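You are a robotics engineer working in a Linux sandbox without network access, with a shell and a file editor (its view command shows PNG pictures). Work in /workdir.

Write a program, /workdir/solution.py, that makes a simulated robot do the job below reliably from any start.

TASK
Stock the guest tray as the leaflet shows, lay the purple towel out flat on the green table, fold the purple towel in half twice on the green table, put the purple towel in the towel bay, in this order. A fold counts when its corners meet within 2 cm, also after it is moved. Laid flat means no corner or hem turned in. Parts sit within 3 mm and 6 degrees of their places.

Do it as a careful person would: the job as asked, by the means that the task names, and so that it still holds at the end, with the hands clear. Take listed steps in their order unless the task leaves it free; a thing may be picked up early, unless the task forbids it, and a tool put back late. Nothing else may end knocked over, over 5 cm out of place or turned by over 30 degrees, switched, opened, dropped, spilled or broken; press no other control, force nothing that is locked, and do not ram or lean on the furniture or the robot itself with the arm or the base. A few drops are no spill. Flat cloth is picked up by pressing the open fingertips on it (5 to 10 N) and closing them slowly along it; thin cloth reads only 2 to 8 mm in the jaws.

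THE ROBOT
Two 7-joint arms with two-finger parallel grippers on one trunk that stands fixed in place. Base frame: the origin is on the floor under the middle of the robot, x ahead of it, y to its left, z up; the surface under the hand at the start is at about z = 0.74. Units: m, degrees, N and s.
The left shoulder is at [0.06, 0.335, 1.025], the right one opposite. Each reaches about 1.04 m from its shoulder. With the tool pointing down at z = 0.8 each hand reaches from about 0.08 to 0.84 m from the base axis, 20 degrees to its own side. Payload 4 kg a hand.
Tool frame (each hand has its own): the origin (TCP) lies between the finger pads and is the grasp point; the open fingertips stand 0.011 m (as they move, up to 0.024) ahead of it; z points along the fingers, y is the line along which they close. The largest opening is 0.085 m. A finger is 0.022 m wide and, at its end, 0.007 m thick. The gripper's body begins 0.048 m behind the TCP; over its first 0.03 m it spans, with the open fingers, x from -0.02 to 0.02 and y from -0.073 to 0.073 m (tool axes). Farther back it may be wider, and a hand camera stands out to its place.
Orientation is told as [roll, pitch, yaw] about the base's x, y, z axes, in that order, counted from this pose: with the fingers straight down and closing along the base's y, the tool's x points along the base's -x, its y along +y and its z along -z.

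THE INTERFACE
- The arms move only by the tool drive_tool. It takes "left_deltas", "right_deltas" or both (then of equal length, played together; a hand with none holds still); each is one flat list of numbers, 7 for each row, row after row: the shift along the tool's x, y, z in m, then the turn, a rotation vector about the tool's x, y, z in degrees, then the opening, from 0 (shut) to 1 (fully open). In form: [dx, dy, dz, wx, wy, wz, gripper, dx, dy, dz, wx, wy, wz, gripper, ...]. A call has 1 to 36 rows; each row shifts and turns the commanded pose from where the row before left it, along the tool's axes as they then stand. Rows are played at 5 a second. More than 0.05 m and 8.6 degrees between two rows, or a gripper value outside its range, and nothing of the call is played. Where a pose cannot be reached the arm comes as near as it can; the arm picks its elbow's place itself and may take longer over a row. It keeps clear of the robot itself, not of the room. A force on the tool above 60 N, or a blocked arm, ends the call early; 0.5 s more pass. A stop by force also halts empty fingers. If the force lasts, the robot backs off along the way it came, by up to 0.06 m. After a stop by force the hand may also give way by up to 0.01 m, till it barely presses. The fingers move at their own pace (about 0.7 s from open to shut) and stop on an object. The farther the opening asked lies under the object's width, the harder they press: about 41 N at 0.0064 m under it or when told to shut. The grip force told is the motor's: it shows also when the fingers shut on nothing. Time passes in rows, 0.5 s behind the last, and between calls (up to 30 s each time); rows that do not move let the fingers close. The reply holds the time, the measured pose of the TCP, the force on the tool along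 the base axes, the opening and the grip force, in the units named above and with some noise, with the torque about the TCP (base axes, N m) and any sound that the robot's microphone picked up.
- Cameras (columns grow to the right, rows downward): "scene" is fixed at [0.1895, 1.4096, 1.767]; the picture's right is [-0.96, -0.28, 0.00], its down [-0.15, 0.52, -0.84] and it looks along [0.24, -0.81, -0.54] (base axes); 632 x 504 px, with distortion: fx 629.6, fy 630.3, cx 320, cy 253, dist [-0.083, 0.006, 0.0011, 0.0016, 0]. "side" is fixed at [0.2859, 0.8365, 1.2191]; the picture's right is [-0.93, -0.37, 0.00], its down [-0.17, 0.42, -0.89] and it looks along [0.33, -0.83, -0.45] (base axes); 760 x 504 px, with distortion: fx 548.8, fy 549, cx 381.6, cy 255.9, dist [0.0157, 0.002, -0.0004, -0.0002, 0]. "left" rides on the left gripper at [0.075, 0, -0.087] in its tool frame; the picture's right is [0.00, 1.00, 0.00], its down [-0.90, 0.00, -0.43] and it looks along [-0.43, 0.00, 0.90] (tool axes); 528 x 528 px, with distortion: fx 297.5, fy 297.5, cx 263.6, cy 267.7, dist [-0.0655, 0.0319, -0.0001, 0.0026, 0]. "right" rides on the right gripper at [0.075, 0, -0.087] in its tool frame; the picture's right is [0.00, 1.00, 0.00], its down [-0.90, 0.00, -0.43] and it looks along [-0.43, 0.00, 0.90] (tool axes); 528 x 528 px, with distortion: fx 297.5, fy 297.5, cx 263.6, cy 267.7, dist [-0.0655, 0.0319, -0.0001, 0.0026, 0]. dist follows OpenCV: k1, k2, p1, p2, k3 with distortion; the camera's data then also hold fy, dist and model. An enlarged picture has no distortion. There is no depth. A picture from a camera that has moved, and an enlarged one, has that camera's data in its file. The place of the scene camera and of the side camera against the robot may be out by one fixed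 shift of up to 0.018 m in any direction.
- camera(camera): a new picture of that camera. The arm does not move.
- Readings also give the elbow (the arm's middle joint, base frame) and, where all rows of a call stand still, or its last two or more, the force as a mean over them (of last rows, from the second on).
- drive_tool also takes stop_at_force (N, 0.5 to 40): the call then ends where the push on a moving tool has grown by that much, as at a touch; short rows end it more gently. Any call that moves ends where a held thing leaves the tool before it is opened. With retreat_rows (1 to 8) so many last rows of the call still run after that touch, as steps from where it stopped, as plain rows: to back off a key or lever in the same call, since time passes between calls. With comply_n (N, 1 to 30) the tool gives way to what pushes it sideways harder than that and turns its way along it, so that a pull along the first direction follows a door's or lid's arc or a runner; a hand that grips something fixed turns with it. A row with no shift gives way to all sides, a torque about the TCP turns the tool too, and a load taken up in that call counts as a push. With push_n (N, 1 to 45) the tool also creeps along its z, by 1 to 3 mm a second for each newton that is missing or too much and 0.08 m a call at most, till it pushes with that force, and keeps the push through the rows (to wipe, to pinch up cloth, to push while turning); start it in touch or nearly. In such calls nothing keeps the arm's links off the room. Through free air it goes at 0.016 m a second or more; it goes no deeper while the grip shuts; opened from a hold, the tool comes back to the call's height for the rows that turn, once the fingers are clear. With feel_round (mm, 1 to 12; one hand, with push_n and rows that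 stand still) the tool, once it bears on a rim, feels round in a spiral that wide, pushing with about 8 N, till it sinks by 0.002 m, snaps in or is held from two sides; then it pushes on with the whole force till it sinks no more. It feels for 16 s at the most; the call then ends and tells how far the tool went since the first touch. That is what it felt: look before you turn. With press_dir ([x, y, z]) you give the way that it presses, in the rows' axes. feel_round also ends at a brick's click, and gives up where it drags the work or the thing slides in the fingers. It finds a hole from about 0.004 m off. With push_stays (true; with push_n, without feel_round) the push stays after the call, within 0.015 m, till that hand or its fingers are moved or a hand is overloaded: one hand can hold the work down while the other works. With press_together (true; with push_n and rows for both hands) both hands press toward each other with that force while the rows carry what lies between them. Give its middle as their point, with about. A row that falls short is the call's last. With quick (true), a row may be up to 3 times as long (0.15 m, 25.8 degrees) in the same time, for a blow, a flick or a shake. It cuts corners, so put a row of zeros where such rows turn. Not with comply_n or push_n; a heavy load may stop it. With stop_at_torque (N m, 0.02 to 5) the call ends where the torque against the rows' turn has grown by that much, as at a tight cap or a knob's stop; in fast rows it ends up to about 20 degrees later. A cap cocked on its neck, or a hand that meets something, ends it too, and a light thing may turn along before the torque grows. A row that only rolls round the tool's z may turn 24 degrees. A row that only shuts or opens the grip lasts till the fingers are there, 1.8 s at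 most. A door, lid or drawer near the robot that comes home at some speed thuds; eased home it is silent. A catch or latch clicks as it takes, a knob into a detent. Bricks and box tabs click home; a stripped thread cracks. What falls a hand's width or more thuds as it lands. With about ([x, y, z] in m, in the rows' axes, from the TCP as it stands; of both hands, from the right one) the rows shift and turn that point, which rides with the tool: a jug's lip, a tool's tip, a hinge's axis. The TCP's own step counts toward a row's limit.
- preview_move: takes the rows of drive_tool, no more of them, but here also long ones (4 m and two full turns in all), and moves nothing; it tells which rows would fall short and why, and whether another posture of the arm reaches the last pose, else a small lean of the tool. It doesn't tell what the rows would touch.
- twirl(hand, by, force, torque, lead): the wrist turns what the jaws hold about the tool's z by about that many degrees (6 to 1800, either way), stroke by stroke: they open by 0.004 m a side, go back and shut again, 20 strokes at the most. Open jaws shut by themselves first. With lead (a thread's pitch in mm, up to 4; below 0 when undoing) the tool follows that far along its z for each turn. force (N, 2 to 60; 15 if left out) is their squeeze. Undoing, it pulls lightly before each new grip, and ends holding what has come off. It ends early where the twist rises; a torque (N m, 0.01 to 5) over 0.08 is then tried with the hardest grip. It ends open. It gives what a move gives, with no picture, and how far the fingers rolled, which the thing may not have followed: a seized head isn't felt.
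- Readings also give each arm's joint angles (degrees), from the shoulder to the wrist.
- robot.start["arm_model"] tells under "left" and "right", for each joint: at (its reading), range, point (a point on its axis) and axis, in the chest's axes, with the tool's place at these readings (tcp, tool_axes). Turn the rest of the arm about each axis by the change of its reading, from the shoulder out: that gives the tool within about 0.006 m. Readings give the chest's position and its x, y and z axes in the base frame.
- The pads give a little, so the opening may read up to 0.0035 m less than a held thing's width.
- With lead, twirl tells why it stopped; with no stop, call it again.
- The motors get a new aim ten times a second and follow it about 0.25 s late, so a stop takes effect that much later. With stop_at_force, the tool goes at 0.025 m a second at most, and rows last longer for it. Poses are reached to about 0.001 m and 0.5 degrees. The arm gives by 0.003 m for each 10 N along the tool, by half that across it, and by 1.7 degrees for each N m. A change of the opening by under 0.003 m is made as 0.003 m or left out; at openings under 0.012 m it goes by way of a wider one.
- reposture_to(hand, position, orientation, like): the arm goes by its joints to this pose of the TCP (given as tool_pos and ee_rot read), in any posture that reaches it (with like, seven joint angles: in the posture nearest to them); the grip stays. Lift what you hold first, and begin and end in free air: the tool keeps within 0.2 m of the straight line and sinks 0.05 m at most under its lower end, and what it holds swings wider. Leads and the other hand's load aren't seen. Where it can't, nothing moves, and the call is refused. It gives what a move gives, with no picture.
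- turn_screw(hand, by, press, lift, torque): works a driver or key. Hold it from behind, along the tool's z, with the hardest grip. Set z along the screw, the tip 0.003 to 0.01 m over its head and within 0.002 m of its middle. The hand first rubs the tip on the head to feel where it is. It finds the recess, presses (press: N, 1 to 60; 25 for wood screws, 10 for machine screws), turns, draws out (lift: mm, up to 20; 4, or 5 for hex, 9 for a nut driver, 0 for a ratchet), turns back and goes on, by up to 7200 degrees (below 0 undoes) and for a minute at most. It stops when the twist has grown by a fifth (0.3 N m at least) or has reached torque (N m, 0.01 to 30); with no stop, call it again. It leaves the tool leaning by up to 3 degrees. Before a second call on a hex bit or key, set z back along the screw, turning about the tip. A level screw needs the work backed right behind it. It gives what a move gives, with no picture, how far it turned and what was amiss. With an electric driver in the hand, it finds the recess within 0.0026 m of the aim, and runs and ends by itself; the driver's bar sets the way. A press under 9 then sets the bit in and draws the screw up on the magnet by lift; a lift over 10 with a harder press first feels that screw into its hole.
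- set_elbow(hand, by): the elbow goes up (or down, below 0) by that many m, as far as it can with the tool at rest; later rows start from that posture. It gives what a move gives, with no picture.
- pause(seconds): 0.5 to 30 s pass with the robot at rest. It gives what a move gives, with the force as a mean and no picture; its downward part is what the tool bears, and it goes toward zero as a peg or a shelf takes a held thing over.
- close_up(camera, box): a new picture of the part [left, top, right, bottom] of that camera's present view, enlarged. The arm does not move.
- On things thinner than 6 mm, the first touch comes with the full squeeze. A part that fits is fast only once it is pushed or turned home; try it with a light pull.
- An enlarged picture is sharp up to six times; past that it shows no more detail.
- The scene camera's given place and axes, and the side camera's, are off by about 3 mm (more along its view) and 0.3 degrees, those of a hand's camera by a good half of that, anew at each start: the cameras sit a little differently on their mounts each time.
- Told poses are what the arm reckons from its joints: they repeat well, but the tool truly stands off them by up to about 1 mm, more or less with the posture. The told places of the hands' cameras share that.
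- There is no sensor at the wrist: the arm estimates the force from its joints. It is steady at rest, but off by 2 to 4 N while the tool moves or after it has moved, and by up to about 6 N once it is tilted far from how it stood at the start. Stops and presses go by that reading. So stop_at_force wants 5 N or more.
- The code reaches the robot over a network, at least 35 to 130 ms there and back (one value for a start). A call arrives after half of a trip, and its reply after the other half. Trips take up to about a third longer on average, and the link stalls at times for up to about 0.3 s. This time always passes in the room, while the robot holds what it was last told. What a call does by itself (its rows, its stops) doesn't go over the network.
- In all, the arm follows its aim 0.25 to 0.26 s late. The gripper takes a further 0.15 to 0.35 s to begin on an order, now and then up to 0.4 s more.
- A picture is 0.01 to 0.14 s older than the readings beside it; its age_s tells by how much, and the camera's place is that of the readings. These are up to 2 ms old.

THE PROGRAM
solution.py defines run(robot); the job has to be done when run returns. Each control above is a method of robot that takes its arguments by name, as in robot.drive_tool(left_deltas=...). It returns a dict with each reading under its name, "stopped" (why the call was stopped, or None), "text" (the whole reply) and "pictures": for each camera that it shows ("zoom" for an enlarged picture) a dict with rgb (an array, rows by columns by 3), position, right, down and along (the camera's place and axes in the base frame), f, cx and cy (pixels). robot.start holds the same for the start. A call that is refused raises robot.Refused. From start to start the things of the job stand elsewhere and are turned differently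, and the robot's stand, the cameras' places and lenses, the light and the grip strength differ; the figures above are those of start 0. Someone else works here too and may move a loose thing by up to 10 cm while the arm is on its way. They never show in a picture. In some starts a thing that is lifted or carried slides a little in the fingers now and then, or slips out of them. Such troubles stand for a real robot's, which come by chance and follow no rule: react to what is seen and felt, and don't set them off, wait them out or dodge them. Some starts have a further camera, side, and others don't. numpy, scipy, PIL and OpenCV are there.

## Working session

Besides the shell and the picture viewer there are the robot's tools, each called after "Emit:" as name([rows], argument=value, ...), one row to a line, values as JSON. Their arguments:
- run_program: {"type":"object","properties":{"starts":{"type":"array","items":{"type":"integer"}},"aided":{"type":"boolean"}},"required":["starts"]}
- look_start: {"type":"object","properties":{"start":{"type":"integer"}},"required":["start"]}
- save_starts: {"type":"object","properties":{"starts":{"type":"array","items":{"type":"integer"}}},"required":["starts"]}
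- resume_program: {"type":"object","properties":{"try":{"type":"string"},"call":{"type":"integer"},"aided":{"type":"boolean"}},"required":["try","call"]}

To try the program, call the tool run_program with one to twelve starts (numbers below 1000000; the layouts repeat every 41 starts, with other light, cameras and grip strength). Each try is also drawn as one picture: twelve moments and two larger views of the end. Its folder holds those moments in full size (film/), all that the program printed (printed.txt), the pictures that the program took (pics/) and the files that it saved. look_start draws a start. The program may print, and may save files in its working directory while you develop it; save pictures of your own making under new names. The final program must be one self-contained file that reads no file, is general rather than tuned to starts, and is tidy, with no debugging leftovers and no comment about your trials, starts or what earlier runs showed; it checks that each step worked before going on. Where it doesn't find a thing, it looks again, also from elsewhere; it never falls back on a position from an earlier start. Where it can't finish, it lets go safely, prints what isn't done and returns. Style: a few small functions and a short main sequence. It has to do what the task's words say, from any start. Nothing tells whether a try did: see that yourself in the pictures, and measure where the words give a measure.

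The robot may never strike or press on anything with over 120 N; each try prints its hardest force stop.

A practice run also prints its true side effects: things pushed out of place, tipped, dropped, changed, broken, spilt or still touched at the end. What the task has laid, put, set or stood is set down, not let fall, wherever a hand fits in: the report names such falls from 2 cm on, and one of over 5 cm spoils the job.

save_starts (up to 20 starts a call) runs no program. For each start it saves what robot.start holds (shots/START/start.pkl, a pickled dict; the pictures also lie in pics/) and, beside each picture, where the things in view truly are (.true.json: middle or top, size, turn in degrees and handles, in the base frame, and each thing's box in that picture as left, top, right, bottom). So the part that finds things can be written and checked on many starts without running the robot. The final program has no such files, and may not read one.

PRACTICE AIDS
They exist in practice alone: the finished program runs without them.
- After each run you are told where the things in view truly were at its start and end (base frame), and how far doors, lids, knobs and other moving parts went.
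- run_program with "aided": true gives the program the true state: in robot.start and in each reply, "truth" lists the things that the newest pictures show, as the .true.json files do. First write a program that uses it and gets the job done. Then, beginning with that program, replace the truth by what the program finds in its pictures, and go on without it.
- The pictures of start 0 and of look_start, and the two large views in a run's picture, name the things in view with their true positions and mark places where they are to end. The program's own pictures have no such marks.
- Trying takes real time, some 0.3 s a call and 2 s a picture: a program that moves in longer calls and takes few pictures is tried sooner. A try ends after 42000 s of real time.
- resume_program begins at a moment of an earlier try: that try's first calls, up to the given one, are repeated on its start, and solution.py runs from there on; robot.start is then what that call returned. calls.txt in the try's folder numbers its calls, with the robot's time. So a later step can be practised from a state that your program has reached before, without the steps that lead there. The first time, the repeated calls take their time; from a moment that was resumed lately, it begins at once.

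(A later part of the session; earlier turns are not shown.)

```bash
cd /workdir && cat dev/lc2.py && grep -n "def largest" -A8 src/e_scene.py && cat src/b_motion.py && cat src/y_dev.py
```

```text
import pickle,numpy as np,cv2,sys
from scipy import ndimage
S=[p for p in pickle.load(open('/workdir/dev/lc.pkl','rb')) if p['off']<8]
def largest(mask):
    labels, count = ndimage.label(ndimage.binary_opening(mask))
    return labels == 1 + np.argmax(np.bincount(labels.ravel(), minlength=2)[1:])
def old(t,s,k=7,th=0.9):
    t=t.copy(); t[:20]=0; t[:,:20]=0
    return largest(t&(s>th*ndimage.maximum_filter(s*ndimage.binary_erosion(t),k)))
def new(t,s,k=21,th=0.9,n0=35,m=5,tol=1.06,o0=0):
    t=t.copy(); t[:,:n0]=0; t[:o0]=0
    inner=s*ndimage.binary_erosion(t)
    dark=(s<th*ndimage.maximum_filter(inner,7))|((s<th*ndimage.grey_closing(inner,k))&(s<tol*ndimage.minimum_filter(s,m)))
    return largest(t&~dark)
def ev(f,show=False,**k):
    E=[];ims=[]
    for p in S:
        ax=p['axes']; P=p['points']; top=f(p['towel'],p['shade'],**k)
        up,*lo=(P[m][(P[m]@w@[1,1]).argmax()] for m,w in((top,ax.T),(p['towel'],ax.T*(2,1)),(p['towel'],ax.T*(1,2))))
        e=(up-p['true'][1])@ax.T*1000; E.append(e)
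        if show and np.abs(e-(-2,-2)).max()>8:
            im=np.uint8(np.clip(p['shade']/np.median(p['shade'][p['towel']])*150,0,255)); im=cv2.cvtColor(cv2.resize(im,None,fx=2,fy=2),cv2.COLOR_GRAY2BGR); im[...,2][cv2.resize(np.uint8(top),None,fx=2,fy=2)>0]//=2
            px=lambda q:tuple(int(x) for x in (((q-P[0,0])@ax.T)*2000)[::-1])
            cv2.circle(im,px(up),3,(0,255,255),1); cv2.circle(im,px(p['true'][1]),2,(0,0,255),-1); cv2.putText(im,p['name'],(2,12),0,0.4,(255,255,255),1); ims.append(im)
    E=np.array(E); bad=np.abs(E-(-2,-2)).max(1)>8
    print(f.__name__,k,'bad',bad.sum(),'of',len(E),'over',(E[:,0]>8).sum(),'mean',E[~bad].mean(0).round(1),'sd',E[~bad].std(0).round(1))
    if show:
        ims+=[ims[0]*0]*(-len(ims)%6); cv2.imwrite('/workdir/view/c.png',np.vstack([np.hstack(ims[i:i+6]) for i in range(0,len(ims),6)]))
if __name__=='__main__':
    ev(old)
    for k in(11,15): ev(old,k=k)
    for k in(15,25,35):
      for th in (0.9,0.93):
        for n0 in(20,35,45): ev(new,k=k,th=th,n0=n0)
    ev(new,show=True,k=25)
229:def largest(mask):
230-    labels, count = ndimage.label(ndimage.binary_opening(mask))
231-    return labels == 1 + np.argmax(np.bincount(labels.ravel(), minlength=2)[1:])

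# ---------------------------------------------------------------- moving the arms

UPPER_ARM, FOREARM, WRIST_TO_TOOL = 0.421, 0.314, 0.3095


def tip_ahead(width):
    """How far the fingertips stand ahead of the tool point at this opening."""
    return 0.024 - 0.013 * (width / JAWS) ** 2


class Hand:
    """One arm: the pose that it was last sent to, and the rows that wait to be played."""

    def __init__(self, arms, name, side):
        self.arms, self.name, self.side = arms, name, side
        self.shoulder = np.array([0.06, 0.335 * side, 1.025])
        self.opening = min(self.reading('width'), JAWS)
        self.load = self.held = None  # the part in the jaws, and its pose in the tool's frame
        self.resume()

    @property
    def other(self):
        return self.arms.hands[self.side > 0]

    def reading(self, what):
        return self.arms.latest[f'{self.name}_{what}']

    def measured(self):
        rotation = Rotation.from_euler('xyz', self.reading('ee_rot'), degrees=True).as_matrix()
        return pose(self.reading('tool_pos'), rotation @ DOWN)

    def holds(self):
        return self.reading('grip_force') > 5 and self.reading('width') > self.opening + 0.001

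    def resume(self):
        """Carry on from where the arm really is."""
        self.rows, self.aim = [], self.measured()
        self.yaw = self.unwound(self.aim, self.reading('joint angles')[6])

    def wrist_and_elbow(self, tool):
        """Where they are from the shoulder at this pose, with the elbow up."""
        arm = tool[:3, 3] - WRIST_TO_TOOL * tool[:3, 2] - self.shoulder
        along = min((arm @ arm + UPPER_ARM ** 2 - FOREARM ** 2) / (2 * np.linalg.norm(arm)), UPPER_ARM)
        return arm, unit(arm) * along + unit(Z - unit(arm) * unit(arm)[2]) * np.sqrt(UPPER_ARM ** 2 - along ** 2)

    def posture(self, tool):
        """Bearing, span, wrist bend, forearm roll and wrist winding at this pose, with the elbow up."""
        arm, elbow = self.wrist_and_elbow(tool)
        hinge = np.cross(tool[:3, 2], arm - elbow) @ tool[:3, :3]
        winding = nearest_turn(self.side * (90 - heading(hinge)), 15)
        roll = angle_between(tool[:3, :3] @ hinge, np.cross(arm, Z))
        return heading(arm), np.linalg.norm(arm), angle_between(arm - elbow, tool[:3, 2]), roll, winding

    def unwound(self, tool, winding=15):
        """The yaw of a pose, counted so that the wrist is wound about this much there."""
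        bearing, *_, exact = self.posture(tool)
        return nearest_turn(yaw_and_lean(tool)[0], bearing + 180 - self.side * nearest_turn(exact, winding))

    def reaches(self, tool):
        _, span, bend, roll, winding = self.posture(tool)
        return 0.275 < span < 0.72 and 18 < bend < 110 and roll < 85 and -158 < winding < 178

    def path(self, start, yaw, goal, stride, rows=1):
        """Evenly spaced poses from start (at this unwound yaw) to goal, and the yaw at the end."""
        end = self.unwound(goal)
        if abs(nearest_turn(end, yaw) - yaw) < 5:
            end = nearest_turn(end, yaw)
        lean, last_lean = yaw_and_lean(start)[1], yaw_and_lean(goal)[1]
        turning = np.hypot(end - yaw, distance(lean, last_lean)) * 1.06
        count = int(max(rows, np.ceil(distance(start[:3, 3], goal[:3, 3]) / stride), np.ceil(turning / 8)))
        return [tool_pose(start[:3, 3] + (goal[:3, 3] - start[:3, 3]) * t, yaw + (end - yaw) * t,
                          lean + (last_lean - lean) * t) for t in np.arange(1, count + 1) / count], end

    def step(self, goal, opening=None):
        """Queue one row."""
        change = inverse(self.aim) @ goal
        self.opening = self.opening if opening is None else float(np.clip(opening, 0, JAWS))
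        self.rows.append([*change[:3, 3], *rotvec(change[:3, :3]), self.opening / JAWS])
        self.aim = goal

    def go(self, goal, opening=None, stride=0.045, rows=1):
        """Queue a straight move."""
        poses, self.yaw = self.path(self.aim, self.yaw, goal, stride, rows)
        for each in poses:
            self.step(each, opening)
        return self

    def shift(self, by, opening=None, stride=0.045):
        return self.go(moved(self.aim, by), opening, stride)

    def grip(self, opening):
        self.step(self.aim, opening)
        self.play()

    def reposture(self, tool):
        """Go to a pose by the joints, ending with the elbow up."""
        bearing, _, bend, _, winding = self.posture(tool)
        angles = Rotation.from_matrix(tool[:3, :3] @ DOWN).as_euler('xyz', degrees=True)
        self.arms.call('reposture_to', hand=self.name, position=tool[:3, 3].tolist(), orientation=angles.tolist(),
                       like=[-float(bearing), 20, 0, 80, 0, float(bend), float(winding)])
        self.resume()

    def play(self, **options):
        return self.arms.play(**options)

    def arrive(self):
        """Run the queued rows, and raise the elbow again if it has sunk on the way."""
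        self.play()
        sunk = self.shoulder[2] + self.wrist_and_elbow(self.aim)[1][2] - self.reading('elbow')[2]
        if sunk > 0.035:
            note('elbow', self.name, round(sunk, 3), self.reading('joint angles'))  #dev
            with suppress(Trouble):
                self.arms.call('set_elbow', hand=self.name, by=float(sunk))
            self.resume()
            note('   ->', self.reading('joint angles'))  #dev


class Arms:
    """Plays the queued rows of both hands together and keeps the newest readings."""

    def __init__(self, robot):
        self.robot, self.latest = robot, robot.start
        self.left, self.right = self.hands = Hand(self, 'left', 1), Hand(self, 'right', -1)

    def call(self, control, **arguments):
        try:
            reply = getattr(self.robot, control)(**arguments)
        except self.robot.Refused as refusal:
            for hand in self.hands:
                hand.resume()
            raise Trouble(f'{control} was refused: {refusal}') from refusal
        self.latest = reply if 'left_tool_pos' in reply else self.latest
        return reply

    def play(self, **options):
        """Run the queued rows. With options the tool may feel its way; tells why it stopped."""
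        inject(self, options)  #dev
        movers = [hand for hand in self.hands if hand.rows]
        stopped = None
        while not stopped and any(hand.rows for hand in movers):
            count = min(36, max(len(hand.rows) for hand in movers))
            deltas = {}
            for hand in movers:
                rows = (hand.rows + [[0] * 6 + [hand.opening / JAWS]] * count)[:count]
                deltas[f'{hand.name}_deltas'] = [float(value) for row in rows for value in row]
                hand.rows = hand.rows[count:]
            stopped = self.call('drive_tool', **deltas, **options)['stopped']
        for hand in movers:
            error = inverse(hand.aim) @ hand.measured()
            if not options and (np.linalg.norm(error[:3, 3]) > 0.012 or np.linalg.norm(rotvec(error[:3, :3])) > 5):
                stopped = stopped or f'the {hand.name} hand fell short'
            hand.resume()
        if stopped and 'force on the tool changed' not in stopped and 'feel_round' not in options: note('stopped:', stopped, [l for l in self.latest['text'].split('\n') if 'reach' in l])  #dev
        if stopped and not options:
            raise Trouble(stopped)
        return stopped

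import time, pickle, traceback  #dev
DEV = {'n': 0, 't0': time.time(), 'scene': None, 'last': {}}  #dev
def show(T):  #dev
    return '%s yaw %.1f tilt %.1f' % (np.round(T[:3, 3] * 1000, 1), heading(T[:3, 0]), angle_between(T[:3, 2], Z))  #dev
def note(*a):  #dev
    s = DEV['scene']  #dev
    if s: print('[%d %.0f %.0f]' % (DEV['n'], s.arms.latest['clock'], time.time() - DEV['t0']), *a, file=open('log.txt', 'a'), flush=True)  #dev
def watch(scene):  #dev
    DEV['rng'] = np.random.default_rng(int(abs(sum(scene.arms.latest['left_tool_pos'])) * 1e4)); DEV['scene'] = scene; call = scene.arms.call  #dev
    choose(scene)  #dev
    def spy(control, **k):  #dev
        DEV['n'] += 1; r = call(control, **k)  #dev
        if control == 'camera': DEV['shot'] = r['pictures'][k['camera']]  #dev
        for t in r.get('truth') or []:  #dev
            if 'centre' in t:  #dev
                old = DEV['last'].setdefault(t['name'], []); held = [h.load.name for h in scene.arms.hands if h.load]  #dev
                if old and min(distance(o, t['centre']) for o in old) > 0.01 and not held and DEV['n'] > 3 and 'towel' not in t['name']: note('TRUTH moved', t['name'], t['centre'], t.get('yaw'), t.get('tilt'))  #dev
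                old.append(t['centre'])  #dev
                if 'lid' in t['name'] and t.get('tilt', 0) > 100: DEV['flipped'] = True  #dev
        DEV['truth'] = r.get('truth') or DEV.get('truth'); DEV['all'] = (DEV.get('all', []) + [(DEV['n'], r.get('truth'))] * (control == 'camera'))[-6:]  #dev
        return r  #dev
    scene.arms.call = spy  #dev
def truly(scene, part, frame):  #dev
    m = place(frame, part.shape.middle); ts = [t for t in DEV.get('truth') or [] if 'centre' in t and 'size' in t and abs(t['size'][0] - part.shape.size[0]) < 0.0016 and abs(t['size'][2] - part.shape.size[2]) < 0.002]  #dev
    if not ts: return ''  #dev
    t = min(ts, key=lambda t: distance(m, t['centre'])); return 'TRUE err %s yaw %s tilt %s z %s' % (np.round((m - t['centre']) * 1000, 1), t['yaw'], t['tilt'], t['centre'][2])  #dev
def keep(view, name, items):  #dev
    s = DEV['scene']  #dev
    pickle.dump(dict(truth=DEV.get('truth'), widths={h.name: h.reading('width') for h in s.arms.hands}, rgb=np.uint8(np.clip(view.rgb * 200, 0, 255)), position=view.position, matrix=view.matrix, free=np.packbits(view.free), items=[([k for k, v in globals().items() if v is a][0], b) for a, b in items], held={h.name: h.held for h in s.arms.hands}, tools={h.name: h.measured() for h in s.arms.hands}), open('v%03d_%s.pkl' % (DEV['n'], name.replace(' ', '')), 'wb'))  #dev
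def rel(F, E, axes):  #dev
    return '%s r%s' % (np.round((F[:3, 3] - E[:3, 3]) @ axes * 1000, 1), np.round(rotvec(F[:3, :3] @ E[:3, :3].T) @ axes, 1))  #dev
def dump(scene):  #dev
    pickle.dump(dict(all=DEV.get('all'), latest={k: v for k, v in scene.arms.latest.items() if k != 'pictures'}, things=[(t.name, t.frame, t.lost, getattr(t, 'seated', None)) for t in [scene.tray, scene.board, scene.leaflet, *scene.parts]], holders=[t.frame for t in scene.holders], maps=[np.packbits(m > 0) for m in (scene.table, scene.bare, scene.towel)], mounts={h.name: m for h, m in scene.mounts.items()}, balances={h.name: m for h, m in scene.balances.items()}), open('s%03d.pkl' % DEV['n'], 'wb'))  #dev
def tnote(tag, what=None, views=None):  #dev
    s = DEV['scene']  #dev
    if not s: return  #dev
    if DEV['film'] and not views and (DEV['film'] is True or tag in DEV['film']):  #dev
        p = s.arms.robot.start['pictures']; cam = 'side' if 'side' in p else 'scene'; p = p[cam]  #dev
        low = min(s.arms.hands, key=lambda h: h.aim[2, 3]).aim[:3, 3]; c = np.array([p['right'], p['down'], p['along']]) @ (low - (0, 0, 0.04) - p['position'])  #dev
        u, v, h = p['f'] * c[0] / c[2] + p['cx'], p['f'] * c[1] / c[2] + p['cy'], p['f'] * 0.15 / c[2]; H, W = p['rgb'].shape[:2]  #dev
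        with suppress(Trouble): cv2.imwrite('t%03d_%s.jpg' % (DEV['n'], tag.replace(' ', '')), cv2.resize(s.arms.call('close_up', camera=cam, box=[int(max(0, u - 1.3 * h)), int(max(0, v - h)), int(min(W, u + 1.3 * h)), int(min(H, v + h))])['pictures']['zoom']['rgb'][..., 2::-1], (416, 320), interpolation=cv2.INTER_AREA))  #dev
    if not views and tag in DEV.get('own', ()):  #dev
        h = min(s.arms.hands, key=lambda h: h.aim[2, 3]); cv2.imwrite('t%03d_%s.jpg' % (DEV['n'], tag.replace(' ', '')), s.arms.call('camera', camera=h.name)['pictures'][h.name]['rgb'][:440, :, 2::-1])  #dev
    t = [t for t in DEV.get('truth') or [] if t['name'] == 'purple towel' and 'own_corners' in t]  #dev
    note('TOWEL', tag, *([np.int32(np.round(what.corners[:, :2] * 1000)).tolist(), np.int32(what.lengths * 1000), round(what.area, 4)] if views else [what or '']))  #dev
    if t: note('   true', np.int32(np.round(np.array(t[0]['own_corners']) * 1000)).tolist(), t[0]['lies_open'], t[0]['top_z'])  #dev
    if views: pickle.dump(dict(true=t and t[0]['own_corners'], towel=GRID[s.towel].mean(0), views=[(np.uint8(np.clip(v.rgb * 200, 0, 255)), v.position, v.matrix, np.packbits(v.free)) for v in views]), open('w%03d.pkl' % DEV['n'], 'wb'))  #dev
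    if views:  #dev
        c = what.middle; g = c + np.arange(0.2, -0.2, -0.001)[:, None, None] * X + np.arange(0.2, -0.2, -0.001)[:, None] * Y + 0.01 * Z  #dev
        im = np.uint8(np.clip(overhead(views, [v.rgb * v.free[..., None] for v in views], g[..., None, :].repeat(1, 2)[:, :, 0]) if 0 else sum(sample(v.rgb * v.free[..., None], v.project(g)) for v in views) / np.maximum(sum(v.sees(g) * 1.0 for v in views), 1)[..., None], 0, 1) * 255).copy()  #dev
        px = lambda q: (int(200 - (q[1] - c[1]) * 1000), int(200 - (q[0] - c[0]) * 1000))  #dev
        for q in what.corners: cv2.circle(im, px(q), 3, (255, 255, 0), 1)  #dev
        for q in (t[0]['own_corners'] if t else []): cv2.circle(im, px(q), 2, (255, 0, 0), -1)  #dev
        cv2.imwrite('t%03d_%s.jpg' % (DEV['n'], tag), im[..., ::-1])  #dev
def fault(part):  #dev
    if part.shape in (DISH, LID) and DEV['rng'].random() < DEV['faults'] and not DEV.get(part.name): DEV[part.name] = 1; note('INJECT fault', part.name); return True  #dev
def inject(arms, options):  #dev
    for hand in arms.hands:  #dev
        if DEV.get('fresh') and isinstance(hand.load, Part) and hand.rows:  #dev
            DEV['fresh'] = False; k = int(DEV['rng'].integers(5, 15)); n = DEV.setdefault('slips ' + hand.load.name, [0])  #dev
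            if DEV.get('flip') and hand.load.shape is LID and n[0] < 4 and not DEV.get('flipped') and len(hand.rows) > k + 1 and DEV['rng'].random() < 0.7:  #dev
                n[0] += 1; k = int(DEV['rng'].integers(4, len(hand.rows) - 1)); g = hand.rows[k][6]; rows = hand.rows[:k] + [[0, 0, -0.02, 0, 0, 0, g]] * 2 + [[0, 0, 0, 0, 8.5, 0, g]] * 9 + [[0, 0, 0, 0, 0, 0, 0.9]] * 4 + [[0, 0, 0, 0, -8.5, 0, 0.9]] * 9; hand.opening = 0.9 * JAWS  #dev
                for i in range(0, len(rows), 36): arms.call('drive_tool', **{hand.name + '_deltas': [float(v) for r in rows[i:i + 36] for v in r]})  #dev
                hand.resume(); note('INJECT flip', hand.name, 'row', k, show(hand.aim @ hand.held)); raise Trouble('injected slip')  #dev
            if DEV['rng'].random() < DEV['slips'] and len(hand.rows) > k + 1 and n[0] < 2:  #dev
                n[0] += 1; rows = hand.rows[:k] + [r[:6] + [min(1, r[6] + 0.15)] for r in hand.rows[k:k + 2]]; hand.opening = rows[-1][6] * JAWS  #dev
                arms.call('drive_tool', **{hand.name + '_deltas': [float(v) for r in rows for v in r]}); hand.resume()  #dev
                note('INJECT slip', hand.load.name, 'row', k, show(hand.aim @ hand.held)); raise Trouble('injected slip')  #dev
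def mm(a): return np.int32(np.round(np.array(a) * 1000)).tolist()  #dev
def cnote(view, corner, axes, upper, lower):  #dev
    t = [t for t in DEV.get('truth') or [] if t['name'] == 'purple towel' and 'own_corners' in t]  #dev
    q = np.array(t[0]['own_corners']) if t else np.zeros((4, 3)); l = max(lower, key=lambda point: distance(point, upper))  #dev
    note('CORNERS', repr((mm((l - upper) @ axes.T), mm((upper - q[1]) @ axes.T), mm((q - corner) @ axes.T), mm(q[:, 2] - corner[2] + 0.014), round(corner[2], 3), round(angle_between(view.position - corner, Z)))))  #dev
    pickle.dump(dict(true=q, corner=corner, axes=axes, views=[(np.uint8(np.clip(view.rgb * 200, 0, 255)), view.position, view.matrix, np.packbits(view.free))]), open('c%03d.pkl' % DEV['n'], 'wb'))  #dev
```

```bash
cd /workdir && cat src/f_planning.py && cat build.sh && cat dev/un.py
```

```text
# ---------------------------------------------------------------- planning

BACK_OFF = 0.065
PICK_ROOM, PUT_ROOM = 0.016, 0.009  # how much wider than a part the jaws open
APART = 0.21  # how far a working hand keeps from the parked one
LEANS = sorted([*range(-165, 181, 15), -23, 23], key=abs)
RIGHTING = pose(0.023 * X, turn(Y, 60)) @ pose(-0.023 * X)  # a lid that is let go leaning like this tips onto its foot


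@lru_cache(maxsize=None)
def hand_points(millimetres):
    """Points all over the gripper's surface at this opening."""
    points = []
    for low, high in hand_blocks(millimetres / 1000):
        spacing = 0.007 if high[2] > -0.02 else 0.014
        grid = np.array(list(itertools.product(*(np.linspace(a, b, 2 + int((b - a) / spacing)) for a, b in zip(low, high)))))
        points.append(grid[(np.isclose(grid, low) | np.isclose(grid, high)).any(1)])
    return np.vstack(points)


def backed(tool, by=BACK_OFF):
    return tool @ pose(-Z * by)


def at_least(tool, height):
    return moved(tool, Z * max(0, height - tool[2, 3]))


class Obstacles:
    """Everything known to be in a hand's way, as boxes and upright cylinders."""

    def __init__(self, scene, but=None, towel=False):
        self.blocks = [(pose((0, 0, -0.5)), np.array([0.17, 0.6, 0.4]), 0)]  # the robot's own stand
        for thing in [scene.tray, scene.board, scene.leaflet, *scene.holders, *scene.parts]:
            if thing.frame is not None and thing is not but:
                for block in thing.shape.blocks or thing.shape.solids:
                    half = np.ptp(block, axis=0) / 2
                    self.add(thing.frame @ pose(block.min(0) + half), half, 0 if thing.shape.symmetry else half[0])
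        if towel and scene.towel.any():
            middle, size, yaw = cv2.minAreaRect(np.float32(GRID[scene.towel][:, :2]))
            self.add(pose((*middle, TABLE), turn(Z, yaw)), np.array([size[0] / 2, size[1] / 2, 0.04]), 0.02)

    def add(self, frame, half, corner):
        self.blocks.append((inverse(frame), half, corner))

    def gaps(self, points):
        """How near the points come to the table and to each block."""
        middle = (points.min(0) + points.max(0)) / 2
        radius = distance(points.max(0), middle)
        gaps = [points[:, 2].min() - TABLE]
        for into, half, corner in self.blocks:
            if np.linalg.norm(np.maximum(abs(place(into, middle)) - half, 0)) < radius + 0.03:
                x, y, z = (abs(place(into, points)) - half + (corner, corner, 0)).T
                side = np.hypot(np.maximum(x, 0), np.maximum(y, 0)) - corner
                gaps.append(np.hypot(np.maximum(side, 0), np.maximum(z, 0)).min())
        return np.array(gaps)


def routes(hand, goal):
    """The corners of ways to a pose: straight ones and then ones that swing aside, the lowest first."""
    aside = np.cross(Z, unit(flat(goal[:3, 3] - hand.aim[:3, 3])))
    for detour, height in itertools.product((0, 0.1, -0.1), np.arange(min(hand.aim[2, 3], goal[2, 3]), 1.16, 0.015)):
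        over = at_least(goal, height)
        via = moved(over, detour * aside)
        if not detour or keeps_its_side(hand, via):
            yield [within_reach(hand, corner) for corner in (at_least(hand.aim, height), via, over, goal)]


def travel(scene, hand, goal, opening=None):
    """Queue a move to a pose, by the first route that passes everything."""
    obstacles = Obstacles(scene, but=hand.load, towel=True)
    points = hand_points(round(1000 * max(hand.opening, opening or 0)))
    if hand.load:
        load = hand.load.shape
        points = np.vstack([points, place(hand.held, load.points[::3]), place(hand.held, (load.points[::3] + load.middle) / 2)])

    def gap(tool):
        return min(obstacles.gaps(place(tool, points)).min(), hand.posture(tool)[1] - 0.24)

    def passes(route, margin):
        start, yaw = hand.aim, hand.yaw
        for corner, need in zip(route, (min(margin, gap(start)) - 0.003, margin, margin, min(margin, gap(goal)) - 0.003)):
            way, yaw = hand.path(start, yaw, corner, 0.02)
            if any(gap(tool) < need for tool in way):
                return False
            start = corner
        return True

    clear = (route for margin in (0.018, 0.006) for route in routes(hand, goal) if passes(route, margin))
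    route = next(clear, None) or [within_reach(hand, corner) for corner in (at_least(hand.aim, 1.15), at_least(goal, 1.15), goal)]
    if len(route) < 4 or not passes(route, 0.018) or not np.allclose(route[1], route[2]): note('ROUTE', hand.name, len(route), [mm(c[:3, 3]) for c in route], round(gap(hand.aim), 3), round(gap(goal), 3))  #dev
    for corner in route:
        if not np.allclose(corner, hand.aim, atol=1e-5):
            hand.go(corner, opening, 0.025 if hand.load else 0.045).step(hand.aim)
    return hand


def within_reach(hand, tool):
    """The pose, drawn in toward the shoulder if the arm is too short for it."""
    while hand.posture(tool)[1] > 0.73:
        tool = moved(tool, 0.003 * unit(flat(hand.shoulder - backed(tool, WRIST_TO_TOOL)[:3, 3])))
    return tool


def keeps_its_side(hand, tool):
    ends = place(tool, [0 * Z, -WRIST_TO_TOOL * Z])
    return (hand.side * (ends[:, 1] - PARKING[hand.other.name][1])).min() > APART


def park(scene, hand):
    spot = scene.lookout(hand, PARKING[hand.name])
    if not np.allclose(hand.aim, spot, atol=0.02):
        travel(scene, hand, spot, JAWS)
    hand.arrive()


@dataclass
class Plan:
    """A way to move a part: the tool's pose in the part's frame, and the part's pose at the end."""
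    cost: float
    hand: Hand
    grip: np.ndarray
    width: float
    goal: np.ndarray


def cheapest(plans):
    return min(plans, key=lambda plan: plan.cost, default=None)


def grips(part, lean):
    """(tool pose in the part's frame, width) for each direction in which the jaws can close on it."""
    sine, cosine, middle = abs(np.sin(np.radians(lean))), np.cos(np.radians(lean)), part.shape.middle
    tips = middle + (Z * (part.pinch + 8 * sine) / 1000 - middle) * cosine
    for angle in range(0, 360, 90 if part.shape.symmetry else 15):
        width = part.width / 1000 if part.width else part.shape.size[1 - angle // 90 % 2]
        past_axis = (min(width, 0.056) - 0.015) / 4 * sine ** 2
        if part.shape is LID and abs(lean) > 60:  # by its rim instead of its knob
            tips, width, past_axis = 0.0075 * Z, LID.size[0], 0.008
        yield backed(pose(tips, turn(Z, angle) @ turn(Y, lean) @ DOWN), tip_ahead(width) - past_axis), width


def standing(shape, start, spot, step):
    """The poses in which a part that comes from this pose can be let go, so that it stands on a spot."""
    lean = RIGHTING if shape is LID and tilt_of(start) > 60 else np.eye(4)
    return [pose(spot, turn(Z, yaw)) @ lean for yaw in range(0, 360, step)]


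def settled(shape, frame):
    """Where a part comes to rest that is let go in this pose."""
    return frame @ inverse(RIGHTING) if shape is LID and 45 < tilt_of(frame) < 75 else frame


class Planner:
    """Chooses how to take hold of one part, so that the hand is clear both there and at the goal."""

    def __init__(self, scene, part):
        self.scene, self.part, self.costs = scene, part, {}
        self.obstacles = Obstacles(scene, but=part)

    def cost(self, hand, tool, width, room):
        key = hand, width, room, (np.round(tool, 3) + 0.0).tobytes()
        if key not in self.costs:
            self.costs[key] = np.inf
            if tool[2, 2] < -0.45 and keeps_its_side(hand, tool) and hand.reaches(tool) and hand.reaches(backed(tool)):
                opened = hand_points(round(1000 * min(width + room, JAWS)))
                points = [place(backed(tool, by), opened) for by in (0, 0.03, BACK_OFF)]
                gaps = self.obstacles.gaps(np.vstack(points + [place(tool, hand_points(round(1000 * width)))]))
                if gaps.min() > 0.0008:
                    _, span, _, _, winding = hand.posture(tool)
                    self.costs[key] = (2 * np.square(np.maximum(1 - gaps / 0.015, 0)).sum()
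                                       + max(abs(winding) - 150, 0) / 30 + max(span - 0.69, 0) * 10)
        return self.costs[key]

    def viewing(self, tool, goal):
        """What it costs if the camera at this pose has a poor view of the seat and the tray."""
        camera, hole = place(tool, CAMERA_MOUNT) + Z * self.part.depth, goal[:3, 3] + Z * self.part.depth
        hidden = self.obstacles.gaps(np.linspace(camera, hole, 30)[:-6]).min() < 0.009
        off_axis = angle_between(tool[:3, :3] @ CAMERA_AXIS, hole - camera)
        return (2.5 * hidden + max(off_axis - 20, 0) / 3
                + angle_between(flat(tool[:3, 0]), flat(self.scene.tray.middle - hole)) / 90)

    def plans(self, hand, start, goals, seating=False):
        """The possible plans to take the part from a pose to one of the goals."""
        found = []
        for lean in LEANS:
            if found and cheapest(found).cost < abs(lean) / 15 + 1.5:
                break
            for grip, width in grips(self.part, lean):
                pick = start @ grip
                if abs(pick[2, 1]) > 0.4 or np.isinf(self.cost(hand, pick, width, PICK_ROOM)):
                    continue
                yaw = hand.unwound(pick)
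                cost = (self.cost(hand, pick, width, PICK_ROOM) + abs(lean) / 20 + abs(yaw - hand.yaw) / 500
                        + 2 * abs(pick[2, 1]) + max(angle_between(pick[:3, 2], -Z) - 45, 0) / 20)
                for goal in goals:
                    put = goal @ grip
                    total = cost + self.cost(hand, put, width, PUT_ROOM)
                    if np.isfinite(total):
                        total += abs(hand.unwound(put) - yaw) / 400 + (self.viewing(put, goal) if seating else 0)
                        found.append(Plan(total, hand, grip, width, goal))
        return found

    def to_seat(self, start):
        """The best plan for the right hand to take the part from this pose to its seat, if any."""
        seat, shape = self.scene.seat(self.part), self.part.shape
        goals = [seat @ pose(rotation=turn(Z, spin)) for spin in range(0, 360, 360 if shape.label else shape.symmetry or 15)]
        return cheapest(self.plans(self.scene.arms.right, start, goals, seating=True))

    def to_relay(self):
        """The best plan to stand the part where the right hand can take it on from, if any."""
        shape = self.part.shape
        for spot, hand in itertools.product(relay_spots(self.scene, self.part), self.scene.arms.hands):
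            goals = standing(shape, self.part.frame, spot, 15)
            plans = self.plans(hand, self.part.frame, goals)
            best = [cheapest(plan for plan in plans if plan.goal is goal) for goal in goals]
            best = sorted(filter(None, best), key=lambda plan: plan.cost)[:24 if shape.label else 12 if shape.symmetry else 1]
            options = [(plan.cost + onward.cost, plan) for plan in best if (onward := self.to_seat(settled(shape, plan.goal)))]
            if options:
                return min(options, key=by_score)[1]
        return None

    def to_turn_over(self):
        """The best plan to lay an awkward part down on its side, turned so that it can be stood up, if any."""
        hands, shape = self.scene.arms.hands, self.part.shape
        for spot in relay_spots(self.scene, self.part):
            upright = standing(shape, pose(spot, shape.sides[0]), spot, 45)
            options = []
            for yaw, tip in itertools.product(range(0, 360, 30), shape.sides):
                goals = [resting(shape, turn(Z, yaw) @ tip @ turn(Z, roll), spot, TABLE)
                         for roll in range(0, 360, 180 if shape.symmetry else 30)]
                there = cheapest(plan for hand in hands for plan in self.plans(hand, self.part.frame, goals))
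                onward = there and cheapest(plan for hand in hands for plan in self.plans(hand, there.goal, upright))
                options += [(there.cost + onward.cost, there)] if onward else []
            if options:
                return min(options, key=by_score)[1]
        return None


def relay_spots(scene, part):
    """Bare spots of the table that both hands reach, the roomiest first."""
    on_table = place(part.frame, part.shape.points)[:, 2].min() < TABLE + 0.003
    bare = scene.bare | (away_from(part.middle) < 0.04) & scene.table & ~scene.towel & on_table
    bare &= ~scene.tray.covers(GRID) & ~scene.board.covers(GRID)
    for other in scene.parts:
        if other is not part and other.frame is not None:
            bare &= away_from(other.middle) > 0.04
    room = ndimage.distance_transform_edt(ndimage.binary_closing(bare, iterations=2)) * CELL
    worth = np.minimum(room, 0.055) + 0.3 * np.minimum(ndimage.distance_transform_edt(scene.table) * CELL, 0.15)
    worth -= 0.04 * abs(GRID[..., 1] - (scene.tray.middle[1] + 0.42)) + 0.1 * np.maximum(GRID[..., 0] - 0.5, 0)
    for hand in scene.arms.hands:
        worth -= np.maximum(away_from(hand.shoulder) - 0.66, 0) + np.maximum(0.33 - away_from(hand.shoulder), 0)
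    worth[(room < 0.035) | (GRID[..., 1] > PARKING['left'][1] - APART - 0.02)] = -1
    for _ in range(3):
        spot = GRID[np.unravel_index(worth.argmax(), worth.shape)]
        if worth.max() > -1:
            yield spot
        worth[away_from(spot) < 0.06] = -1
#!/bin/bash
# dev build: all sources; "./build.sh final" strips the dev lines and files
cd /workdir
if [ "$1" = final ]; then cat $(ls src/*.py | grep -v '/y_') | grep -v '#dev$' > solution.py; else cat src/*.py > solution.py; fi
python3 -c "import solution" && wc -l solution.py
import numpy as np
R={1025:(20,[0.616,-0.471],[[0.572,-0.573,0.757],[0.577,-0.568,0.766],[0.579,-0.569,0.748],[0.582,-0.572,0.753]]),
1067:(103,[0.706,-0.48],[[0.639,-0.562,0.759],[0.638,-0.556,0.765],[0.644,-0.564,0.748],[0.645,-0.574,0.753]]),
1109:(-97,[0.449,-0.487],[[0.368,-0.563,0.757],[0.373,-0.561,0.765],[0.372,-0.559,0.748],[0.375,-0.566,0.753]]),
1277:(-89,[0.492,-0.447],[[0.417,-0.525,0.759],[0.44,-0.526,0.771],[0.42,-0.529,0.748],[0.42,-0.53,0.754]]),
1116:(-48,[0.611,-0.603],[[0.601,-0.715,0.758],[0.586,-0.709,0.769],[0.6,-0.702,0.748],[0.602,-0.71,0.753]]),
1242:(-46,[0.616,-0.624],[[0.503,-0.622,0.757],[0.511,-0.622,0.767],[0.513,-0.615,0.748],[0.507,-0.621,0.752]]),
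1039:(-7,[0.647,-0.492],[[0.562,-0.558,0.758],[0.566,-0.554,0.765],[0.563,-0.557,0.748],[0.565,-0.563,0.753]]),
1123:(77,[0.626,-0.323],[[0.532,-0.383,0.758],[0.535,-0.382,0.765],[0.544,-0.38,0.748],[0.537,-0.388,0.753]]),
1130:(-34,[0.561,-0.412],[[0.449,-0.427,0.756],[0.462,-0.405,0.768],[0.454,-0.414,0.748],[0.454,-0.413,0.754]]),
1256:(-32,[0.46,-0.594],[[0.353,-0.629,0.757],[0.36,-0.624,0.771],[0.362,-0.621,0.748],[0.354,-0.627,0.752]]),
1228:(89,[0.695,-0.367],[[0.618,-0.442,0.759],[0.618,-0.441,0.765],[0.621,-0.438,0.748],[0.619,-0.447,0.753]]),
1270:(105,[0.803,-0.425],[[0.744,-0.518,0.757],[0.74,-0.516,0.763],[0.748,-0.513,0.748],[0.756,-0.52,0.752]])}
def show(R):
  for s,(yaw,m,q) in R.items():
    q=np.array(q)*1000; d=q[:,:2].mean(0)-np.array(m)*1000; a=np.degrees(np.arctan2(d[1],d[0]))+45
    a2=yaw+90*round((a-yaw)/90); o=np.array([np.cos(np.radians(a2)),np.sin(np.radians(a2))])
    r=(q[:,:2]-q[2,:2])@np.array([[o[1],-o[0]],o]).T; D=np.linalg.norm(r[:,None]-r[None],axis=-1)
    print(s,'ABD',' '.join('%3d,%3d'%tuple(np.round(r[i])) for i in (0,1,3)),'zB',int(q[1,2]-745),'[%2d %2d]'%(max(D[0,1],D[2,3],D[0,3],D[1,2]),D.max()),'out',a2,round(a-a2))
if __name__=='__main__': show(R)
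```

```bash
cd /workdir && grep -h " TUG" runs/09[0-9]_*/log.txt | cut -c1-150 | tail -60; cat dev/tg.py; cat dev/tx.py; grep -n "TRAY\b\|BAY" src/c_shapes.py
```

```text
[93 207 743] TUG 0.02 [22, 4] 0.0129 [25, 20, 82, 34, 119, 21] [-85, -50, 14]
[99 220 779] TUG 0.018 [24, 4] 0.012 [23, 18, 80, 35, 117, 21] [-85, -48, 14]
[105 236 831] TUG 0.016 [23, -2] 0.0 [21, 16, 97, 16, 116, 19] [-86, -67, 14]
[75 166 638] TUG 0.02 [25, -2] 0.0073 [25, 119, 20, 117, 24, 28, 88] [56, -81, 14]
[81 181 689] TUG 0.018 [43, 7] 0.005 [23, 127, 18, 111, 33, 43, 72] [39, -72, 14]
[68 156 584] TUG 0.02 [17, 3] 0.0124 [25, 20, 25, 116, 88, 28] [-55, 81, 14]
[68 145 552] TUG 0.02 [16, 3] 0.0011 [25, 20, 28, 115, 97, 18] [-66, 77, 14]
[74 160 607] TUG 0.018 [32, 5] 0.006 [23, 18, 25, 115, 74, 42] [-41, 81, 14]
[80 173 660] TUG 0.016 [23, 0] 0.0112 [21, 16, 22, 114, 76, 39] [-44, 83, 14]
[69 145 519] TUG 0.02 [13, -2] 0.0123 [25, 20, 92, 24, 119, 19] [-86, -60, 14]
[75 160 567] TUG 0.018 [16, 1] 0.0169 [23, 18, 82, 33, 117, 20] [-86, -51, 14]
[66 149 568] TUG 0.02 [23, -13] 0.005 [25, 20, 16, 121, 93, 23] [-61, 89, 14]
[72 164 618] TUG 0.018 [47, -13] -0.0003 [23, 18, 24, 115, 81, 35] [-48, 81, 14]
[78 181 687] TUG 0.016 [19, 11] 0.0001 [21, 16, 43, 105, 98, 14] [-69, 62, 14]
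[75 180 662] TUG 0.02 [26, 0] 0.0 [25, 20, 115, 28, 19, 97] [65, -77, 14]
[69 142 494] TUG 0.02 [22, -1] 0.0062 [25, 20, 117, 24, 23, 92] [60, -82, 14]
[75 154 539] TUG 0.018 [18, 3] 0.0168 [23, 18, 115, 24, 35, 81] [48, -81, 14]
[69 142 569] TUG 0.02 [12, 5] 0.0116 [25, 20, 93, 23, 115, 28] [-78, -61, 14]
[75 167 670] TUG 0.02 [25, 7] 0.0056 [25, 20, 116, 26, 26, 90] [58, -79, 14]
[81 182 715] TUG 0.02 [20, 1] 0.0075 [25, 20, 120, 17, 24, 92] [60, -88, 14]
[68 154 609] TUG 0.02 [17, -3] 0.0022 [25, 20, 117, 24, 15, 101] [70, -82, 14]
[96 214 817] TUG 0.02 [30, -10] 0.0 [25, 20, 118, 21, 20, 95] [64, -84, 14]
[102 229 861] TUG 0.02 [27, 7] 0.0 [25, 20, 112, 33, 19, 97] [65, -72, 14]
[108 244 913] TUG 0.02 [20, 11] 0.0102 [25, 20, 114, 31, 29, 87] [54, -75, 14]
[74 166 653] TUG 0.02 [23, -2] -0.0012 [25, 20, 30, 9, 107] [77, -75, 14]
[75 169 665] TUG 0.02 [20, 0] 0.0077 [25, 145, 20, 91, 24, 118, 21] [-84, -59, 14]
[74 190 691] TUG 0.02 [23, 1] 0.0055 [25, 20, 92, 24, 120, 18] [-87, -60, 14]
[80 207 741] TUG 0.02 [21, 26] 0.0 [25, 20, 107, 49, 96, 20] [-62, -59, 14]
[86 221 801] TUG 0.02 [22, 4] 0.0046 [25, 20, 94, 22, 117, 23] [-82, -62, 14]
[69 156 594] TUG 0.02 [20, 1] 0.0 [25, 20, 27, 115, 101, 14] [-70, 79, 14]
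[69 144 536] TUG 0.02 [25, 4] 0.0 [25, 20, 96, 19, 116, 26] [-79, -65, 14]
[75 160 594] TUG 0.02 [19, -2] 0.0016 [25, 20, 99, 16, 120, 19] [-87, -68, 14]
[74 179 675] TUG 0.02 [13, -2] -2.0169 [25, 20, 109, 8, 30] [-76, -79, 14]
[69 151 576] TUG 0.02 [23, 4] 0.0 [25, 20, 28, 115, 103, 13] [-72, 77, 14]
[75 167 635] TUG 0.022 [21, 4] 0.0119 [27, 22, 25, 118, 87, 30] [-54, 80, 14]
[75 178 657] TUG 0.02 [25, 1] 0.0 [25, 20, 99, 16, 116, 26] [-80, -68, 14]
[66 155 556] TUG 0.02 [15, -2] 0.0113 [25, 20, 26, 25, 91] [59, -79, 14]
[72 177 610] TUG 0.02 [31, 1] 0.0137 [25, 20, 27, 43, 74] [40, -78, 14]
[75 176 654] TUG 0.02 [14, -4] 0.0049 [25, 20, 25, 15, 101] [70, -81, 14]
[75 169 604] TUG 0.02 [11, 7] 0.0035 [25, 20, 104, 12, 112, 35] [-71, -73, 14]
[68 151 539] TUG 0.02 [23, 0] 0.0 [25, 20, 97, 18, 116, 27] [-79, -66, 14]
[74 184 674] TUG 0.02 [23, 8] 0.0025 [25, 20, 94, 21, 116, 26] [-80, -63, 14]
[74 174 644] TUG 0.02 [20, 3] -1.9959 [25, 103, 20, 114, 30, 20, 96] [64, -76, 14]
[68 154 576] TUG 0.02 [15, 1] 0.011 [25, 20, 115, 28, 25, 91] [59, -77, 14]
# true corner spread at each straight-down look
import sys,re,glob,numpy as np
for run in sys.argv[1:]:
  for d in sorted(glob.glob(f'/workdir/runs/{run}_start*')):
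    out=[]
    for l in open(d+'/log.txt'):
        if 'CORNERS' in l:
            m,e,q,z,_,a=eval(l.split('CORNERS')[1]); q=np.array(q); D=np.linalg.norm(q[:,None]-q[None],axis=-1).max(); r=q-q[2]
            out.append('m%2d t%2d (A%3d B%3d,%3d z%2d,%2d)%s'%(np.hypot(*m),D,r[0,0],r[1,0],r[1,1],z[0],z[1],' off%d'%a if a>3 else ''))
    print(d[-3:],' -> '.join(out))
# towel experiments, one line a try. Offsets in mm (toward near edge, toward open end) from corner C
import sys,re,glob,numpy as np
def events(d):
    T=open(d+'/log.txt').read(); L=T.split('\n'); ev=[]
    for a,b in zip(L,L[1:]):
        m=re.search(r'\[(\d+) .*TOWEL (\w+)',a)
        if m and 'true' in b: ev.append((m.group(2),np.array(eval(re.search(r'true (\[\[.*\]\])',b).group(1)),float),a,int(m.group(1))))
    return T,ev
def rel(q,o,ref=None): return (q[:,:2]-(q[2,:2] if ref is None else ref))@np.array([[o[1],-o[0]],o]).T
def worst(q):
    D=np.linalg.norm(q[:,None]-q[None],axis=-1); return max(D[0,1],D[2,3],D[0,3],D[1,2]),D.max()
s=lambda q,k=(0,1,3):' '.join('%3d,%3d'%tuple(np.round(q[i])) for i in k)
def one(d):
    T,ev=events(d); r=dict(name=d.split('/')[-1].replace('_start','_'),var=(re.findall(r'VAR (.*)',T) or [''])[0].replace("'",'').replace(': ','=').replace('0.0','.0'),draws=sum(e[0]=='laid' for e in ev),trouble=len(re.findall('Trouble:',T)))
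    m=re.findall(r'AIM (\[\[.*\]\]) (\w)\w* (\S+)',T); t=[i for i,e in enumerate(ev) if e[0]=='turned']
    if m and len(t)>1:
        p=np.array(eval(m[-1][0]),float)[:,:2]; o=(p[1]-p[0])/np.linalg.norm(p[1]-p[0]); i=t[-1]; c0=ev[i-2][1]
        r.update(hand=m[-1][1]+m[-1][2],strip=np.vstack([rel(c0,o,c0[1,:2])[:1],rel(c0,o)[3:]]),w=re.findall(r"', ([0-9.]+)",ev[i-1][2])[0])
        mid=(p[2]+p[3]+o*45)/2; r['aim']=rel(np.array([c0[1,:2]-2*o*((c0[1,:2]-mid)@o)+(p[3]-p[2])-o*((p[3]-p[2])@o)]),o,c0[2,:2])[0]
        r['fold']=rel(ev[i+1][1],o); r['z']=ev[i+1][1][:,2]-740
    m=re.findall(r'outward \[(.*)\]',T); st=[e for e in ev if e[0]=='stowed']
    if m and st: r['bay']=rel(st[-1][1],np.array(list(map(float,m[-1].split())))[:2]); r['zb']=st[-1][1][:,2]-745
    return r
def load(runs): return [one(d) for run in runs for d in sorted(glob.glob(f'/workdir/runs/{run}_start*'))]
if __name__=='__main__':
    for r in load(sys.argv[1:]):
        print(r['name'].ljust(7),'d%d T%d'%(r['draws'],r['trouble']),end=' ')
        if 'fold' in r: print(r['hand'].ljust(3),'AB,DC',s(r['strip'],(0,1)),'| aim',s([r['aim']],(0,)),'| ABD',s(r['fold']),'zB%3d'%r['z'][1],'[%2d %2d]'%worst(r['fold']),end=' ')
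        if 'bay' in r: print('| bay',s(r['bay']),'zB%3d'%r['zb'][1],'[%2d %2d]'%worst(r['bay']),end=' ')
        print(r['var'])
86:CUP_HOLE, DISH_RECESS, BAY = (-62, 135), (-58, 66), (0, -70)
88:TRAY = Shape([prism(210, 350, 0.5, 0, TRAY_TOP)],
89:             [ring(57.6, TRAY_TOP, CUP_HOLE), loop(75.6, 51.6, 0, TRAY_TOP, DISH_RECESS), loop(198, 198, 0, TRAY_TOP, BAY)]
```

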